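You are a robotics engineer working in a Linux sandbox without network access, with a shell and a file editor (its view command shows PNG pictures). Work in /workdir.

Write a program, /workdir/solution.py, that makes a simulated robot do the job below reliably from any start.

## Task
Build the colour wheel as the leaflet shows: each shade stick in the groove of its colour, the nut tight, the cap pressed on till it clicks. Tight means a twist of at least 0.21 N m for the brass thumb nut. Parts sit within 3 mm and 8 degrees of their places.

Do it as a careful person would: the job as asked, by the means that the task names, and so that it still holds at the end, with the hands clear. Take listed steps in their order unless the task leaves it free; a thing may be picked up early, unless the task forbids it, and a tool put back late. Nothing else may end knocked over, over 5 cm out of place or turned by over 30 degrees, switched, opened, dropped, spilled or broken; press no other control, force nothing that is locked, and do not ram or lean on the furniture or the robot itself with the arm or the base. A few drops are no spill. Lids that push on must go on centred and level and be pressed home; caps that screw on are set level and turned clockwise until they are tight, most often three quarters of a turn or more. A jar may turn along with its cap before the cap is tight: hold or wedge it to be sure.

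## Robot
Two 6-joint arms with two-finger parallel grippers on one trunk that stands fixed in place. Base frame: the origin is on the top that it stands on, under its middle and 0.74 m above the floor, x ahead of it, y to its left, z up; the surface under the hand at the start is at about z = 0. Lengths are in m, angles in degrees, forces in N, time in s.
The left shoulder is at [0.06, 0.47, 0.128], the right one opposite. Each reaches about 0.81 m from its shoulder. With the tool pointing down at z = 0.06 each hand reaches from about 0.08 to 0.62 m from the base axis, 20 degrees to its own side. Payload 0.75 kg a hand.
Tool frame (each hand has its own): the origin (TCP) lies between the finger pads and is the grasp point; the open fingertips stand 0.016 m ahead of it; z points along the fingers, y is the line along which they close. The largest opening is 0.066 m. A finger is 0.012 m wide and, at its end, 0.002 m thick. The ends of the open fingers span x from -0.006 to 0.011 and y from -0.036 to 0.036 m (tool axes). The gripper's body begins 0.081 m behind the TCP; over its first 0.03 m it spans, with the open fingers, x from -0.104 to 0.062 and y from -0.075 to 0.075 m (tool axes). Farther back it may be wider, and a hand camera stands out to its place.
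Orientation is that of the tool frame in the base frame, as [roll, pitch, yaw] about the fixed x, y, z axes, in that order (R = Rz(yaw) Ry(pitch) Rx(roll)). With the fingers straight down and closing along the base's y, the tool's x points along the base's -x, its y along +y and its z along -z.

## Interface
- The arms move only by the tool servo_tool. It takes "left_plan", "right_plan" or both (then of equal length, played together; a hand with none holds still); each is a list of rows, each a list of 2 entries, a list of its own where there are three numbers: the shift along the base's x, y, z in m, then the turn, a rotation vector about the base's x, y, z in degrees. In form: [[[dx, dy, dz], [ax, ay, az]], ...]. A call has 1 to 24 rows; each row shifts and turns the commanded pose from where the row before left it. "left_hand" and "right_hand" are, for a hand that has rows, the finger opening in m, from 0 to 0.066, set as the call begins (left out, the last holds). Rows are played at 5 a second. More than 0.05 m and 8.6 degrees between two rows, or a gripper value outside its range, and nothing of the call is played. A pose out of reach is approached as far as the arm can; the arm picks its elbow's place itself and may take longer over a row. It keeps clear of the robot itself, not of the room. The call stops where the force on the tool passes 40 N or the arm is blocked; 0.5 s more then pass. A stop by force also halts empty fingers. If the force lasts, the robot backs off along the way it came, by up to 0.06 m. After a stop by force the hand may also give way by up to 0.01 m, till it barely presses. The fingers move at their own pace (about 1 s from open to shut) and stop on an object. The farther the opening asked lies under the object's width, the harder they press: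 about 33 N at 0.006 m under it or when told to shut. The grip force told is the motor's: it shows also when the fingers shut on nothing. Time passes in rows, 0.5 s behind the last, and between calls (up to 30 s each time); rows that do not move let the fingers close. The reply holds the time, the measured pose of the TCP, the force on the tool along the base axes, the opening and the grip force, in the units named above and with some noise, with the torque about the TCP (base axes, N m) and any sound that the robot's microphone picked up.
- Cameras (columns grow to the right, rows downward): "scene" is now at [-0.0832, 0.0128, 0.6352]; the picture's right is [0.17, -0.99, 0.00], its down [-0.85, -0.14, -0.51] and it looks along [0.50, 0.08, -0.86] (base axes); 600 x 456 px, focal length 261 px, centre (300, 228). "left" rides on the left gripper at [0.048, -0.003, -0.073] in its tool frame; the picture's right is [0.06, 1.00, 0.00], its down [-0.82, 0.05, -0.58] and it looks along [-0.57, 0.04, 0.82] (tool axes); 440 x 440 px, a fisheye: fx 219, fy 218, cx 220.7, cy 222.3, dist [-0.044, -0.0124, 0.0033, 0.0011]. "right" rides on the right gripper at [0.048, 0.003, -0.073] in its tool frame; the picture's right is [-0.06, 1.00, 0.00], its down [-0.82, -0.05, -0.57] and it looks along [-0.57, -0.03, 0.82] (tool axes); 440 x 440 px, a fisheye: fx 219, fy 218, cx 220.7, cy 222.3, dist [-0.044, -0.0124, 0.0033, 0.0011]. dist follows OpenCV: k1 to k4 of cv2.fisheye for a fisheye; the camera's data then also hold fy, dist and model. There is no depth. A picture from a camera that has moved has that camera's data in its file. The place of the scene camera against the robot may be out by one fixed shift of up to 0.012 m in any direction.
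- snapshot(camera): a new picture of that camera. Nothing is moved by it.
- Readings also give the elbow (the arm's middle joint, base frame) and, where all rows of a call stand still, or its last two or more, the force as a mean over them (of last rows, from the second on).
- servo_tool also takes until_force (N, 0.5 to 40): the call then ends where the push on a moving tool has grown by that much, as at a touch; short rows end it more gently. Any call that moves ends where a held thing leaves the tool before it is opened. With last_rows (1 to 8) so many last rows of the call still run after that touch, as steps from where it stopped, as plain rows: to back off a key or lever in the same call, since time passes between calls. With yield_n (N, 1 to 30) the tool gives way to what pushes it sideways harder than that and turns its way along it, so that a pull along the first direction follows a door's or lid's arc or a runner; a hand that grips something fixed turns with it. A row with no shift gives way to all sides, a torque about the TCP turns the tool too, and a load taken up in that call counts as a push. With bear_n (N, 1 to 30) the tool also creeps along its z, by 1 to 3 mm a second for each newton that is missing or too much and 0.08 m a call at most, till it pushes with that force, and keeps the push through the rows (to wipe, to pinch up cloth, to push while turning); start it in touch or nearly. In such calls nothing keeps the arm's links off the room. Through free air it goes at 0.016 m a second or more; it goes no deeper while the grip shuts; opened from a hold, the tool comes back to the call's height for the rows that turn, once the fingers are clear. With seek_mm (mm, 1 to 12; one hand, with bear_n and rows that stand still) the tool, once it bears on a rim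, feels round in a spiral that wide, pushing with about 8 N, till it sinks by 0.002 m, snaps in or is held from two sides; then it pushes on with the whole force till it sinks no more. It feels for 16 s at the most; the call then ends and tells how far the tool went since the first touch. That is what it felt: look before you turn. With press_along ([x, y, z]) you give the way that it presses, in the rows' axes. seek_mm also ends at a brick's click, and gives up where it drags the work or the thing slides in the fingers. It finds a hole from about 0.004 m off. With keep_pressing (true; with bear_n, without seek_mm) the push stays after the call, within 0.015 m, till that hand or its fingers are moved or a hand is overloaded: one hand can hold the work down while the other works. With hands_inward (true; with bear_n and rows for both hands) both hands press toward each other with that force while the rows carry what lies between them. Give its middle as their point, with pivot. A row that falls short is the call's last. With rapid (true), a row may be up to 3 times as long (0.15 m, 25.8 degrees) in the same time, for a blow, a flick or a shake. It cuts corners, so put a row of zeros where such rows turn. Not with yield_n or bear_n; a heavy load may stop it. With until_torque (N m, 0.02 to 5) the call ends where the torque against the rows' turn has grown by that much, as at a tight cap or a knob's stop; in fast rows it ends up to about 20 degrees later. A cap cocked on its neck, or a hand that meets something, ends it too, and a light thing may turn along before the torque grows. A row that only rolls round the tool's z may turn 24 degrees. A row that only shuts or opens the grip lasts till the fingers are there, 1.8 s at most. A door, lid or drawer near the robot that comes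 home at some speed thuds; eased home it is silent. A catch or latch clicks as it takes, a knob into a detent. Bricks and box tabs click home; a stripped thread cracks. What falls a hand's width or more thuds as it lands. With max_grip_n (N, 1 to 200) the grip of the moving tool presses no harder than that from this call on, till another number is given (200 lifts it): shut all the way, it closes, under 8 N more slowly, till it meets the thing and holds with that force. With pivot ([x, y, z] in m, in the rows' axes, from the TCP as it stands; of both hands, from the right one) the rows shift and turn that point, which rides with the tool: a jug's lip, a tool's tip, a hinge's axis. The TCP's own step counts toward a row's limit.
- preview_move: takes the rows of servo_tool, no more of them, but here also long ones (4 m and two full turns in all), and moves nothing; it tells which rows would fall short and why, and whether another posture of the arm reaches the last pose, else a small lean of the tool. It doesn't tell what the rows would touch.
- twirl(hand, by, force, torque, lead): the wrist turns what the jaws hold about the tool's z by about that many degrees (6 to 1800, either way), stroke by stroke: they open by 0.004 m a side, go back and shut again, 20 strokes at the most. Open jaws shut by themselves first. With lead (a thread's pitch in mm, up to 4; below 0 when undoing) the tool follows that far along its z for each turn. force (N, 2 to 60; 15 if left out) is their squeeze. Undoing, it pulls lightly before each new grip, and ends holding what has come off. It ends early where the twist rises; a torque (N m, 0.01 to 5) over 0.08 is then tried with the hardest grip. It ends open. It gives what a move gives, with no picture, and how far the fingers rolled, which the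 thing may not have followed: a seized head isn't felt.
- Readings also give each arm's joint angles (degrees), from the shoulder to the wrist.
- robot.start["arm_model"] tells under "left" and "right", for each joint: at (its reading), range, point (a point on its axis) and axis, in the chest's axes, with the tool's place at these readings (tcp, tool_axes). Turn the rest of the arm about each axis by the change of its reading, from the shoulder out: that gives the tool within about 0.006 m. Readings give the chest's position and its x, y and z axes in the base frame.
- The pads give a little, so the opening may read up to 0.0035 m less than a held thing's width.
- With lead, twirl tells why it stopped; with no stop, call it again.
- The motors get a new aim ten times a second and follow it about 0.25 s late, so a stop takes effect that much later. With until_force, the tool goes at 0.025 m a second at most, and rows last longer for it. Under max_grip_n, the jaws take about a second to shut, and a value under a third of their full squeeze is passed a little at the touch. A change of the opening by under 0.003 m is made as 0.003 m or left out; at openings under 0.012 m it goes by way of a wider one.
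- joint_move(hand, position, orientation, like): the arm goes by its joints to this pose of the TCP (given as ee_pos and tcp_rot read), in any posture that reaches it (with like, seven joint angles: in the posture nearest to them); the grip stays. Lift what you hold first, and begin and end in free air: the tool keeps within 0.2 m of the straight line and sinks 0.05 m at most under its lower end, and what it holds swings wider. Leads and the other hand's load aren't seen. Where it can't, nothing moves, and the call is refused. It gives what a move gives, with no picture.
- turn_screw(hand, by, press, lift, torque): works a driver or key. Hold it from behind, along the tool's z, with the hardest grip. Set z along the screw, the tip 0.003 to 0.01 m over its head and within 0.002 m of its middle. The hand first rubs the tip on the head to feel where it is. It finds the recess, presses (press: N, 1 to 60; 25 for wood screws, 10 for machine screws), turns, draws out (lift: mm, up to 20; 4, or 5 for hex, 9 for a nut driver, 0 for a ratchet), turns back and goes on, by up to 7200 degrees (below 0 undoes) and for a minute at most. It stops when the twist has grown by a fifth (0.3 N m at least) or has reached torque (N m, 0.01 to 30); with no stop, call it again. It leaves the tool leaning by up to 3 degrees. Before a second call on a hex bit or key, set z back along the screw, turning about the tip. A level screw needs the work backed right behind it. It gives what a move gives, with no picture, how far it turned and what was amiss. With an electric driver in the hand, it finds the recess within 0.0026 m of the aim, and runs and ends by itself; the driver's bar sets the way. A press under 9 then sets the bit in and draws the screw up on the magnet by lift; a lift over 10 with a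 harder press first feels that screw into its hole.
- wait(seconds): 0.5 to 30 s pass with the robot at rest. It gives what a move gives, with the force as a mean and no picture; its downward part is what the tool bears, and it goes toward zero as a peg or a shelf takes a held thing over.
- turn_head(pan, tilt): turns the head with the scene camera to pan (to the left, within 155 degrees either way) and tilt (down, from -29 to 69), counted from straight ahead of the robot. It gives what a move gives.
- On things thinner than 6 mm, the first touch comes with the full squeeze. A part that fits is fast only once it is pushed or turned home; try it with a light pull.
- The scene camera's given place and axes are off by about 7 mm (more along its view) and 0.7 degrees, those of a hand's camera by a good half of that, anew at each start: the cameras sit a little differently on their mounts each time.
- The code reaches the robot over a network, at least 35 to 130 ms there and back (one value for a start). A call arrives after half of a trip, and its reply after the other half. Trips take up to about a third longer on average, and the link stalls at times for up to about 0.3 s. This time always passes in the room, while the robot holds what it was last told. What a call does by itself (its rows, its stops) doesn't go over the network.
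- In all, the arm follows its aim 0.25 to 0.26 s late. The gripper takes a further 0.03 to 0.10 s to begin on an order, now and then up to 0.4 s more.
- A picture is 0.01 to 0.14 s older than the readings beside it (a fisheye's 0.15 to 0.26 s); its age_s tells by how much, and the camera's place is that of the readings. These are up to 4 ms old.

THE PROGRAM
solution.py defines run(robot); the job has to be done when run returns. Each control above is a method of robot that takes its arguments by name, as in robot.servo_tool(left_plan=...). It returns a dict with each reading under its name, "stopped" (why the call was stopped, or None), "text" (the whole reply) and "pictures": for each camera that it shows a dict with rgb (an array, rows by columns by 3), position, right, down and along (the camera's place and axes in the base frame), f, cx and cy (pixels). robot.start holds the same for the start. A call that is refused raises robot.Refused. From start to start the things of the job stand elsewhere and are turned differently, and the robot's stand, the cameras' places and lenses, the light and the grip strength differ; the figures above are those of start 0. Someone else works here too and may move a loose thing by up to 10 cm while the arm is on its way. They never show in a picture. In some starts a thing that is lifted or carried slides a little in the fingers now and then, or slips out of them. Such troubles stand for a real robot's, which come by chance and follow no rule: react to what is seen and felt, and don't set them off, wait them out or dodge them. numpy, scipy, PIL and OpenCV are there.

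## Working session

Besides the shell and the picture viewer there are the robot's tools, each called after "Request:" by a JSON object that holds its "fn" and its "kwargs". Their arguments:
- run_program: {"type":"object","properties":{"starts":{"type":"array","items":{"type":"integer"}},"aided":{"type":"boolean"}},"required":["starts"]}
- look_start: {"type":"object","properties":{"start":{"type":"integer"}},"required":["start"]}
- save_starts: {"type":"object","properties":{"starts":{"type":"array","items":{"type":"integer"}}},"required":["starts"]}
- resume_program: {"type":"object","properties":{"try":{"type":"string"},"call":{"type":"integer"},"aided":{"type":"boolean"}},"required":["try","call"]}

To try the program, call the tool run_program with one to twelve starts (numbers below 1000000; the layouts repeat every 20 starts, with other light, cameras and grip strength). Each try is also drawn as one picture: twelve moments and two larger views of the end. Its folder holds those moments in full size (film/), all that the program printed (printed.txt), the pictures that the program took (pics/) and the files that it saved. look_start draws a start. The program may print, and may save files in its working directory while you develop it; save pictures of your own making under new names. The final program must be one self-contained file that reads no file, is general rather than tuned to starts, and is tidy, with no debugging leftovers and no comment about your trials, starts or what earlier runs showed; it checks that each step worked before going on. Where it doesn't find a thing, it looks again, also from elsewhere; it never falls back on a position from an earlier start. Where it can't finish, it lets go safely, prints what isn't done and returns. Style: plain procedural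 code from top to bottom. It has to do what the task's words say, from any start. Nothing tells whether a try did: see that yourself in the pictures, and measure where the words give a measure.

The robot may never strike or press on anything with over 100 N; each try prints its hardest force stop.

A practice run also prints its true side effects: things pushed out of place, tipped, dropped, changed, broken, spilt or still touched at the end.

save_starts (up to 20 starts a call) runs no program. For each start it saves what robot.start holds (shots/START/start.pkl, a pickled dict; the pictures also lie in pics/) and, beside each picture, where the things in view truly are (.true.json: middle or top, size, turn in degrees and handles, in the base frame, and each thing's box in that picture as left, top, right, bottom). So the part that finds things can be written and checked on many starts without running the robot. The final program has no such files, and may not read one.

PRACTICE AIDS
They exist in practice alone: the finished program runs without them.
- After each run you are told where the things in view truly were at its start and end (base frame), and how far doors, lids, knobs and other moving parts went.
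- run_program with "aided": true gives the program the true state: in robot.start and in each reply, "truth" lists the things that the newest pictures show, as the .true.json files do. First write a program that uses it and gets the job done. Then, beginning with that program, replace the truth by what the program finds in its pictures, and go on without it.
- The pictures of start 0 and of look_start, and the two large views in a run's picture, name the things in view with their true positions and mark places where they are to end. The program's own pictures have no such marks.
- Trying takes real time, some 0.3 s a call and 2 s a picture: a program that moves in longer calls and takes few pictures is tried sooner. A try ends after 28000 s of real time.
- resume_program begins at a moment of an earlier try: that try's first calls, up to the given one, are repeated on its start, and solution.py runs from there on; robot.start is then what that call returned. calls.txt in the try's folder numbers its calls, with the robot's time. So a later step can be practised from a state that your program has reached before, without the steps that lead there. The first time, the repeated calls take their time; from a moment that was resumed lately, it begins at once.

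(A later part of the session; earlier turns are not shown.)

Request:
{"fn": "run_program", "kwargs": {"starts": [0,3,7], "aided": true}}

```text
start 0: the program ran to its end; ended at 331 s after 234 calls; force stops 0; side effects: none; picture: runs/013_start0/film.png
truly, at the start (base frame, m): wheel stand middle [0.319, 0.002, 0.071], turned -91.0 degrees; red shade stick middle [0.347, 0.253, 0.019], turned 89.0 degrees; orange shade stick middle [0.379, -0.227, 0.019], turned -91.0 degrees; yellow shade stick middle [0.215, 0.256, 0.019], turned 89.0 degrees; green shade stick middle [0.247, -0.224, 0.019], turned -91.0 degrees; teal shade stick middle [0.435, 0.251, 0.019], turned 89.0 degrees; blue shade stick middle [0.291, -0.225, 0.019], turned -91.0 degrees; purple shade stick middle [0.259, 0.255, 0.019], turned 89.0 degrees; pink shade stick middle [0.423, -0.228, 0.019], turned -91.0 degrees; brown shade stick middle [0.203, -0.223, 0.019], turned -91.0 degrees; black shade stick middle [0.391, 0.252, 0.019], turned 89.0 degrees; grey shade stick middle [0.335, -0.226, 0.019], turned -91.0 degrees; white shade stick middle [0.303, 0.254, 0.019], turned 89.0 degrees; black wheel cover middle [0.393, 0.147, 0.019], turned -91.0 degrees; pink grip sleeve middle [0.446, -0.154, 0.026], turned 139.0 degrees; wide washer middle [0.316, -0.136, 0.017], turned -91.0 degrees
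truly, at the end (base frame, m): wheel stand middle [0.319, 0.002, 0.071], turned -91.0 degrees; red shade stick middle [0.347, 0.253, 0.019], turned 89.0 degrees; orange shade stick middle [0.379, -0.227, 0.019], turned -91.0 degrees; yellow shade stick middle [0.215, 0.256, 0.019], turned 89.0 degrees; green shade stick middle [0.247, -0.224, 0.019], turned -91.0 degrees; teal shade stick middle [0.435, 0.251, 0.019], turned 89.0 degrees; blue shade stick middle [0.291, -0.225, 0.019], turned -91.0 degrees; purple shade stick middle [0.259, 0.255, 0.019], turned 89.0 degrees; pink shade stick middle [0.423, -0.228, 0.019], turned -91.0 degrees; brown shade stick middle [0.203, -0.223, 0.019], turned -91.0 degrees; black shade stick middle [0.391, 0.252, 0.019], turned 89.0 degrees; grey shade stick middle [0.335, -0.226, 0.019], turned -91.0 degrees; white shade stick middle [0.303, 0.254, 0.019], turned 89.0 degrees; black wheel cover middle [0.393, 0.147, 0.019], turned -91.0 degrees; pink grip sleeve middle [0.446, -0.154, 0.026], turned 139.0 degrees; wide washer middle [0.316, -0.136, 0.017], turned -91.0 degrees
time: 5.1
left_ee_pos: [0.2392, 0.3402, 0.231]
left_tcp_rot: [-179.8, -0.1, -179.9]
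left_force: [1.7, 0.4, 5.8]
left_wrist_torque: [0.09, 0.25, -0.05]
left_gripper_width: 0.066
left_grip_force: 0.1
left_joint angles: [35.7, -26.1, 0.0, 114.8, 0.3, 91.3, 35.7]
left_elbow: [-0.0039, 0.5161, 0.4242]
right_ee_pos: [0.2392, -0.3393, 0.2303]
right_tcp_rot: [179.7, 0.2, -179.8]
right_force: [6.5, 6.7, 4.1]
right_wrist_torque: [0.07, -0.19, -0.05]
right_gripper_width: 0.066
right_grip_force: 0.2
right_joint angles: [35.9, -26.2, 0.0, 115.0, 0.2, 90.9, 35.7]
right_elbow: [-0.0041, -0.516, 0.4243]
chest
time: 167.5
left_ee_pos: [0.2422, 0.3397, 0.2215]
left_tcp_rot: [179.7, -0.7, 179.8]
left_force: [7.6, -6.1, 3.0]
left_wrist_torque: [-0.03, -0.18, 0.04]
left_gripper_width: 0.066
left_grip_force: 0.1
left_joint angles: [35.4, -25.1, 0.0, 115.8, 0.2, 90.1, 35.2]
left_elbow: [0.0001, 0.5121, 0.4249]
right_ee_pos: [0.2382, -0.341, 0.2279]
right_tcp_rot: [-179.9, -0.3, -179.8]
right_force: [-3.7, -3.2, -1.5]
right_wrist_torque: [0.17, -0.06, 0.01]
right_gripper_width: 0.066
right_grip_force: 0.0
right_joint angles: [35.8, -26.1, 0.0, 115.4, 0.2, 91.1, 35.5]
right_elbow: [-0.0041, -0.516, 0.424]
c

start 3: the program ran to its end; ended at 311 s after 233 calls; force stops 0; side effects: none; picture: runs/013_start3/film.png
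truly, at the start (base frame, m): wheel stand middle [0.283, -0.021, 0.071], turned 86.0 degrees; red shade stick middle [0.287, 0.25, 0.019], turned 90.0 degrees; orange shade stick middle [0.331, -0.23, 0.019], turned -90.0 degrees; yellow shade stick middle [0.155, 0.25, 0.019], turned 90.0 degrees; green shade stick middle [0.199, -0.23, 0.019], turned -90.0 degrees; teal shade stick middle [0.375, 0.25, 0.019], turned 90.0 degrees; blue shade stick middle [0.243, -0.23, 0.019], turned -90.0 degrees; purple shade stick middle [0.199, 0.25, 0.019], turned 90.0 degrees; pink shade stick middle [0.375, -0.23, 0.019], turned -90.0 degrees; brown shade stick middle [0.155, -0.23, 0.019], turned -90.0 degrees; black shade stick middle [0.331, 0.25, 0.019], turned 90.0 degrees; grey shade stick middle [0.287, -0.23, 0.019], turned -90.0 degrees; white shade stick middle [0.243, 0.25, 0.019], turned 90.0 degrees; black wheel cover middle [0.326, 0.129, 0.019], turned -8.0 degrees; pink grip sleeve middle [0.362, -0.155, 0.026], turned 178.0 degrees; wide washer middle [0.265, -0.14, 0.017], turned -90.0 degrees
truly, at the end (base frame, m): wheel stand middle [0.283, -0.021, 0.071], turned 86.0 degrees; red shade stick middle [0.287, 0.25, 0.019], turned 90.0 degrees; orange shade stick middle [0.331, -0.23, 0.019], turned -90.0 degrees; yellow shade stick middle [0.155, 0.25, 0.019], turned 90.0 degrees; green shade stick middle [0.199, -0.23, 0.019], turned -90.0 degrees; teal shade stick middle [0.375, 0.25, 0.019], turned 90.0 degrees; blue shade stick middle [0.243, -0.23, 0.019], turned -90.0 degrees; purple shade stick middle [0.199, 0.25, 0.019], turned 90.0 degrees; pink shade stick middle [0.375, -0.23, 0.019], turned -90.0 degrees; brown shade stick middle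 [0.155, -0.23, 0.019], turned -90.0 degrees; black shade stick middle [0.331, 0.25, 0.019], turned 90.0 degrees; grey shade stick middle [0.287, -0.23, 0.019], turned -90.0 degrees; white shade stick middle [0.243, 0.25, 0.019], turned 90.0 degrees; black wheel cover middle [0.326, 0.129, 0.019], turned -8.0 degrees; pink grip sleeve middle [0.362, -0.155, 0.026], turned 178.0 degrees; wide washer middle [0.265, -0.14, 0.017], turned -90.0 degrees
time: 5.1
left_ee_pos: [0.2397, 0.3404, 0.2306]
left_tcp_rot: [-179.7, 0.0, 179.9]
left_force: [0.9, 1.1, 4.0]
left_wrist_torque: [0.11, 0.09, -0.02]
left_gripper_width: 0.066
left_grip_force: 0.0
left_joint angles: [35.6, -26.2, 0.0, 114.9, 0.2, 91.2, 35.5]
left_elbow: [-0.0039, 0.516, 0.4241]
right_ee_pos: [0.2407, -0.3402, 0.2328]
right_tcp_rot: [179.6, 0.4, -179.9]
right_force: [5.8, 5.5, 3.1]
right_wrist_torque: [0.14, -0.27, -0.02]
right_gripper_width: 0.066
right_grip_force: 0.2
right_joint angles: [35.6, -26.3, 0.0, 114.5, 0.1, 91.2, 35.4]
right_elbow: [-0.0051, -0.516, 0.423]
chest po
time: 156.7
left_ee_pos: [0.2405, 0.3394, 0.2233]
left_tcp_rot: [179.8, -0.4, 179.7]
left_force: [5.3, -4.1, 1.1]
left_wrist_torque: [-0.12, -0.29, -0.01]
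left_gripper_width: 0.066
left_grip_force: 0.0
left_joint angles: [35.7, -25.5, 0.0, 115.8, 0.1, 90.2, 35.3]
left_elbow: [-0.001, 0.5142, 0.424]
right_ee_pos: [0.2394, -0.3407, 0.2299]
right_tcp_rot: [-180.0, -0.2, -179.9]
right_force: [-1.8, -2.1, 0.3]
right_wrist_torque: [0.04, 0.11, 0.06]
right_gripper_width: 0.066
right_grip_force: 0.1
right_joint angles: [35.6, -26.1, 0.0, 114.9, 0.2, 91.3, 35.5]
right_elbow: [-0.004, -0.5161, 0.4239]
c

start 7: the program ran to its end; ended at 328 s after 233 calls; force stops 0; side effects: none; picture: runs/013_start7/film.png
truly, at the start (base frame, m): wheel stand middle [0.193, 0.003, 0.071], turned 75.0 degrees; red shade stick middle [0.337, 0.25, 0.019], turned 90.0 degrees; orange shade stick middle [0.381, -0.23, 0.019], turned -90.0 degrees; yellow shade stick middle [0.205, 0.25, 0.019], turned 90.0 degrees; green shade stick middle [0.249, -0.23, 0.019], turned -90.0 degrees; teal shade stick middle [0.425, 0.25, 0.019], turned 90.0 degrees; blue shade stick middle [0.293, -0.23, 0.019], turned -90.0 degrees; purple shade stick middle [0.249, 0.25, 0.019], turned 90.0 degrees; pink shade stick middle [0.425, -0.23, 0.019], turned -90.0 degrees; brown shade stick middle [0.205, -0.23, 0.019], turned -90.0 degrees; black shade stick middle [0.381, 0.25, 0.019], turned 90.0 degrees; grey shade stick middle [0.337, -0.23, 0.019], turned -90.0 degrees; white shade stick middle [0.293, 0.25, 0.019], turned 90.0 degrees; black wheel cover middle [0.392, 0.061, 0.019], turned 30.0 degrees; pink grip sleeve middle [0.361, -0.095, 0.026], turned 68.0 degrees; wide washer middle [0.315, -0.14, 0.017], turned -90.0 degrees
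truly, at the end (base frame, m): wheel stand middle [0.193, 0.003, 0.071], turned 75.0 degrees; red shade stick middle [0.337, 0.25, 0.019], turned 90.0 degrees; orange shade stick middle [0.381, -0.23, 0.019], turned -90.0 degrees; yellow shade stick middle [0.205, 0.25, 0.019], turned 90.0 degrees; green shade stick middle [0.249, -0.23, 0.019], turned -90.0 degrees; teal shade stick middle [0.425, 0.25, 0.019], turned 90.0 degrees; blue shade stick middle [0.293, -0.23, 0.019], turned -90.0 degrees; purple shade stick middle [0.249, 0.25, 0.019], turned 90.0 degrees; pink shade stick middle [0.425, -0.23, 0.019], turned -90.0 degrees; brown shade stick middle [0.205, -0.23, 0.019], turned -90.0 degrees; black shade stick middle [0.381, 0.25, 0.019], turned 90.0 degrees; grey shade stick middle [0.337, -0.23, 0.019], turned -90.0 degrees; white shade stick middle [0.293, 0.25, 0.019], turned 90.0 degrees; black wheel cover middle [0.392, 0.061, 0.019], turned 30.0 degrees; pink grip sleeve middle [0.361, -0.095, 0.026], turned 68.0 degrees; wide washer middle [0.315, -0.14, 0.017], turned -90.0 degrees
time: 4.9
left_ee_pos: [0.241, 0.3399, 0.2304]
left_tcp_rot: [-179.9, 0.0, -179.8]
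left_force: [0.8, 1.9, 3.7]
left_wrist_torque: [-0.17, -0.15, -0.06]
left_gripper_width: 0.0659
left_grip_force: 0.0
left_joint angles: [35.6, -25.9, 0.0, 114.7, 0.1, 91.1, 35.7]
left_elbow: [-0.0029, 0.5152, 0.424]
right_ee_pos: [0.24, -0.3393, 0.2322]
right_tcp_rot: [179.6, 0.3, 180.0]
right_force: [5.8, 6.5, 3.0]
right_wrist_torque: [0.2, -0.14, -0.01]
right_gripper_width: 0.0659
right_grip_force: 0.1
right_joint angles: [35.8, -26.2, 0.0, 114.6, 0.2, 91.2, 35.8]
right_elbow: [-0.0038, -0.516, 0.424]
chest po
time: 165.1
left_ee_pos: [0.2418, 0.3407, 0.2257]
left_tcp_rot: [179.7, -0.4, 180.0]
left_force: [6.2, -4.4, 2.3]
left_wrist_torque: [-0.1, -0.29, -0.01]
left_gripper_width: 0.0659
left_grip_force: 0.1
left_joint angles: [35.5, -25.5, 0.0, 115.3, 0.0, 90.7, 35.4]
left_elbow: [-0.0009, 0.5141, 0.4241]
right_ee_pos: [0.239, -0.3406, 0.2307]
right_tcp_rot: [179.8, 0.2, 180.0]
right_force: [-0.7, -1.5, 4.0]
right_wrist_torque: [-0.06, 0.22, 0.03]
right_gripper_width: 0.0659
right_grip_force: 0.0
right_joint angles: [35.8, -26.3, 0.0, 115.0, 0.1, 91.2, 35.7]
right_elbow: [-0.005, -0.5169, 0.4229]
c
```

```bash
cd /workdir; ls; ls src dev runs; cat build.sh; wc -l src/*.py
```

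```text
build.sh
dev
pics
runs
shots
show.py
solution.py
src
start0
dev:
Ts4.pkl
an1.py
an2.py
an3.py
an4.py
an5.py
an6.py
base0.py
base1.py
fr.pkl
ld.py
lib.py
m1.py
m2.py
m3.py
m4.py
m5.py
plot.py
t1.py
vis0.py

runs:
002_start11
003_start0
004_start0
005_start0
005_start1
005_start4
006_start0
007_start0
008_start0
009_start0
010_start0
011_start0
012_start0
013_start0
013_start3
013_start7

src:
a_geom.py
b_arm.py
c_cam.py
d_wheel.py
dbg.py
e_stick.py
f_way.py
x1.py
x2.py
x3.py
x4.py
xc.py
#!/bin/sh
cd /workdir
cat src/[a-w]_*.py > dev/lib.py
cat dev/lib.py src/dbg.py "$@" > solution.py
python -c "import solution"
   82 src/a_geom.py
  185 src/b_arm.py
  127 src/c_cam.py
  148 src/d_wheel.py
   39 src/dbg.py
   45 src/e_stick.py
   86 src/f_way.py
   43 src/x1.py
   69 src/x2.py
   53 src/x3.py
   22 src/x4.py
   24 src/xc.py
  923 total
```

```bash
cd /workdir; cat src/a_geom.py src/b_arm.py
```

```text
"""Builds the colour wheel: twelve shade sticks, cover, sleeve, washer, nut and cap."""
import cv2
import numpy as np
from scipy.ndimage import map_coordinates
from scipy.optimize import least_squares
from scipy.spatial.transform import Rotation

HANDS = ("left", "right")
UP = np.array([0.0, 0.0, 1.0])
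DEG = np.pi / 180


class Trouble(Exception):
    """A step that cannot be finished."""


# ---------------------------------------------------------------- geometry

def unit(v):
    v = np.asarray(v, float)
    return v / (np.linalg.norm(v, axis=-1, keepdims=True) + 1e-12)


def rotation(vector):
    return cv2.Rodrigues(np.asarray(vector, float))[0]


def turn_z(angle):
    return rotation([0, 0, angle])


def frame(axes=None, origin=(0, 0, 0)):
    pose = np.eye(4)
    if axes is not None:
        pose[:3, :3] = axes
    pose[:3, 3] = origin
    return pose


def inverse(pose):
    return frame(pose[:3, :3].T, -pose[:3, :3].T @ pose[:3, 3])


def apply(pose, points):
    return np.asarray(points, float) @ pose[:3, :3].T + pose[:3, 3]


def nudge(v):
    """The pose of a small shift v[:3] and turn v[3:]."""
    return frame(rotation(v[3:]), v[:3])


def shifted(pose, shift):
    return frame(pose[:3, :3], pose[:3, 3] + shift)


def gap(to, start):
    """Shift and rotation vector, in base axes, that lead from one pose to another."""
    turn = to[:3, :3] @ start[:3, :3].T
    sine = 0.5 * np.array([turn[2, 1] - turn[1, 2], turn[0, 2] - turn[2, 0], turn[1, 0] - turn[0, 1]])
    size, cosine = np.linalg.norm(sine), 0.5 * (np.trace(turn) - 1)
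    if cosine < -0.9:
        return np.r_[to[:3, 3] - start[:3, 3], Rotation.from_matrix(turn).as_rotvec()]
    return np.r_[to[:3, 3] - start[:3, 3], sine * (np.arctan2(size, cosine) / size if size > 1e-12 else 1)]


def wrap(angle):
    return (angle + np.pi) % (2 * np.pi) - np.pi


def bearing(v):
    return np.arctan2(v[1], v[0])


def level(angle):
    return np.array([np.cos(angle), np.sin(angle), 0.0])


def tool_axes(heading, lean=0.0):
    """Fingers down, the camera looking towards heading; lean tips the fingers that way too."""
    return turn_z(heading) @ rotation([0, -lean, 0]) @ np.diag([-1.0, 1.0, -1.0])


# ---------------------------------------------------------------- arms

JOINTS = [0, 1, 3, 4, 5, 6]
JOINT_LOW = np.array([-170, -95, 25, -100, 14, -172]) * DEG
JOINT_HIGH = np.array([170, 66, 150, 100, 121, 172]) * DEG
ARMS = {}
WORLD = {}


def set_up(robot):
    """Notes each arm's geometry; joint offsets and camera mounts are calibrated later."""
    start = robot.start
    WORLD.clear()
    WORLD.update(robot=robot, reply=start, views=[], places={}, filled=[], backdrop=np.zeros((0, 3)))
    chest = frame(np.array(start["chest axes"]).T, start["chest position"])
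    for hand in HANDS:
        model = start["arm_model"][hand]
        tcp = chest @ frame(Rotation.from_matrix(np.array(model["tool_axes"]).T).as_matrix(), model["tcp"])
        mount = inverse(tcp) @ camera_pose(start["pictures"][hand])
        ARMS[hand] = arm = dict(
            axes=unit(np.array(model["axis"])[JOINTS] @ chest[:3, :3].T),
            points=apply(chest, np.array(model["point"])[JOINTS]),
            zero=np.array(model["at"])[JOINTS] * DEG, tcp=tcp, aim=tcp.copy(),
            told_mount=mount, mount=mount.copy(), offsets=np.zeros(6), sag=np.zeros(6))
        arm["q"] = arm["zero"].copy()
        arm["shoulder"] = arm["points"][1]
        arm["sag"] = -lag(hand, arm["q"], np.zeros(6)) * np.array([0, 0.5, 0, 0, 0, 0])


def forward(hand, q):
    """Pose of the TCP at joint angles q, and its Jacobian."""
    arm = ARMS[hand]
    turn, shift = np.eye(3), np.zeros(3)
    axes, points = np.empty((6, 3)), np.empty((6, 3))
    for j in range(6):
        axes[j], points[j] = turn @ arm["axes"][j], turn @ arm["points"][j] + shift
        turn = turn @ rotation(arm["axes"][j] * (q[j] - arm["zero"][j]))
        shift = points[j] - turn @ arm["points"][j]
    pose = frame(turn, shift) @ arm["tcp"]
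    return pose, np.vstack([np.cross(axes, pose[:3, 3] - points).T, axes.T])


def solve(hand, pose, seed):
    """Joint angles near seed that give the pose, or None."""
    q = np.array(seed, float)
    for _ in range(25):
        here, jacobian = forward(hand, q)
        error = gap(pose, here)
        if np.abs(error).max() < 1e-6:
            return q
        step = np.linalg.solve(jacobian.T @ jacobian + 1e-7 * np.eye(6), jacobian.T @ error)
        q += step / max(1, np.abs(step).max() / 0.5)
    return None


def posture(hand, pose, margin=0.0):
    """Motor angles that truly bring the TCP to the pose, elbow up, or None if out of range."""
    arm = ARMS[hand]
    wrist = pose[:3, 3] - 0.2 * pose[:3, 2] - arm["shoulder"]
    if np.linalg.norm(wrist) > 0.602:
        return None
    side = arm["axes"][0, 2]
    seed = np.array([side * bearing(wrist), 0.3, 1.3, 0, 1.3, side * wrap(bearing(wrist) - bearing(pose[:3, 1]) + np.pi / 2)])
    q = solve(hand, pose, seed)
    if q is None:
        return None
    q = wrap(q - arm["offsets"])
    return q if np.all(q > JOINT_LOW + margin) and np.all(q < JOINT_HIGH - margin) else None


def hand_pose(hand):
    arm = ARMS[hand]
    return forward(hand, arm["q"] + arm["offsets"])[0]


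def lag(hand, q, way):
    """How far each joint trails its aim, through weight and friction, when it runs this way."""
    reach = 0.306 * np.sin(q[1] + 0.197) + 0.3 * np.sin(q[1] + q[2])
    middle = np.array([0, 1.2 - 4.2 * reach, 0, 0, -0.6, 0])
    friction = np.array([0.13, 0.3 + 2.0 * reach, 0.5, 0.13, 0.25, 0.15])
    return (middle + friction * way) * DEG + ARMS[hand]["sag"]


def note(reply):
    """Takes in the readings of a reply."""
    WORLD["reply"] = reply
    for hand in HANDS:
        arm = ARMS[hand]
        told = np.array(reply[hand + "_joint angles"])[JOINTS] * DEG
        axes = Rotation.from_euler("xyz", reply[hand + "_tcp_rot"], degrees=True).as_matrix()
        q = solve(hand, frame(axes, reply[hand + "_ee_pos"]), told)
        arm["q"] = told if q is None or np.abs(q - told).max() > DEG else q
    return reply


def reading(hand, name):
    return np.array(WORLD["reply"][hand + "_" + name])


def play(hand, aims, opening=None, rest=0, **options):
    """Sends the aim through these poses; returns the last reply. A stop that was not asked for is trouble."""
    arm = ARMS[hand]
    rows, last = [], arm["aim"]
    for aim in aims:
        step = gap(aim, last)
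        parts = int(max(np.linalg.norm(step[:3]) / 0.049, np.linalg.norm(step[3:]) / (8.5 * DEG))) + 1
        rows += [[(step[:3] / parts).tolist(), (step[3:] / parts / DEG).tolist()]] * parts
        last = aim
    rows += [[[0, 0, 0], [0, 0, 0]]] * rest
    if opening is not None:
        options[hand + "_hand"] = float(opening)
    arm["aim"] = last
    for first in range(0, len(rows), 24):
        reply = note(WORLD["robot"].servo_tool(**{hand + "_plan": rows[first:first + 24]}, **options))
        options.pop(hand + "_hand", None)
        if reply["stopped"] or "out of reach" in reply["text"]:
            arm["aim"] = forward(hand, arm["q"])[0]
            if not {"until_force", "until_torque", "bear_n"} & set(options):
                raise Trouble(reply["stopped"] or "the %s arm fell short" % hand)
            break
    return reply


def line(hand, q, goal, step=0.03, turn=8 * DEG, bow=0.0):
    """Motor angles along the way from posture q to a pose; bow bends the way to its left."""
    offsets = ARMS[hand]["offsets"]
    start = forward(hand, q + offsets)[0]
    way = gap(goal, start)
    end = solve(hand, goal, q + offsets) if np.linalg.norm(way[3:]) < 20 * DEG and np.linalg.norm(way[:3]) < 0.05 else None
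    end = posture(hand, goal) if end is None else end - offsets
    if end is None or np.any(end < JOINT_LOW - [0, 0, 8 * DEG, 0, 0, 0] - 2 * DEG) or np.any(end > JOINT_HIGH + 2 * DEG):
        raise Trouble("a pose is out of the %s arm's reach" % hand)
    swing = max(np.linalg.norm(way[3:]), abs(end[5] - q[5] - end[0] + q[0]), np.abs(end - q).max() / 1.5)
    count = int(max((np.linalg.norm(way[:3]) + 2 * abs(bow)) / step, swing / turn)) + 1
    path = []
    for share in np.arange(1, count) / count:
        between = q + share * (end - q) + offsets
        place = start[:3, 3] + share * way[:3] + 4 * share * (1 - share) * bow * unit(np.cross(UP, way[:3]))
        exact = solve(hand, frame(forward(hand, between)[0][:3, :3], place), between)
        path.append((between if exact is None or exact[2] < 20 * DEG else exact) - offsets)
    return path + [end]


def follow(hand, path, **options):
    """Runs through these motor angles, leading each joint by its friction, and learns from the miss."""
    arm = ARMS[hand]
    before, still = arm["q"], np.zeros(6)
    aim_q = solve(hand, arm["aim"], before)
    friction = lag(hand, before, np.ones(6)) - lag(hand, before, still)
    way = still if aim_q is None else np.clip((aim_q - before - lag(hand, before, still)) / friction, -1, 1)
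    aims, anchor = [], before
    for q in path:
        moved = np.abs(q - anchor) > 0.03 * DEG
        way, anchor = np.where(moved, np.sign(q - anchor), way), np.where(moved, q, anchor)
        aims.append(forward(hand, q + lag(hand, q, way))[0])
    learn = options.pop("learn", True)
    reply = play(hand, aims, **options)
    if learn and not reply["stopped"]:
        miss = path[-1] - arm["q"]
        slid = (np.abs(arm["q"] - before) > 0.15 * DEG) | (miss * way > 0)
        arm["sag"] = arm["sag"] + np.where(slid, 0.7, 0.3) * miss
    return reply


def move(hand, goal, step=0.03, **options):
    """Moves the TCP along a straight line to a true pose."""
    return follow(hand, line(hand, ARMS[hand]["q"], goal, step), **options)


def settle(hand, goal, sideways=0.0006, upright=0.001, tries=6):
    """Corrects the hand until the readings put it at the goal; tells whether it got there."""
    for attempt in range(tries + 1):
        error = gap(goal, hand_pose(hand))
        if np.hypot(*error[:2]) < sideways and abs(error[2]) < upright and np.linalg.norm(error[3:]) < DEG:
            return True
        if attempt < tries:
            move(hand, goal)
    return False


def set_fingers(hand, opening, **options):
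    play(hand, [], opening, rest=2, **options)
    return float(reading(hand, "gripper_width"))
```

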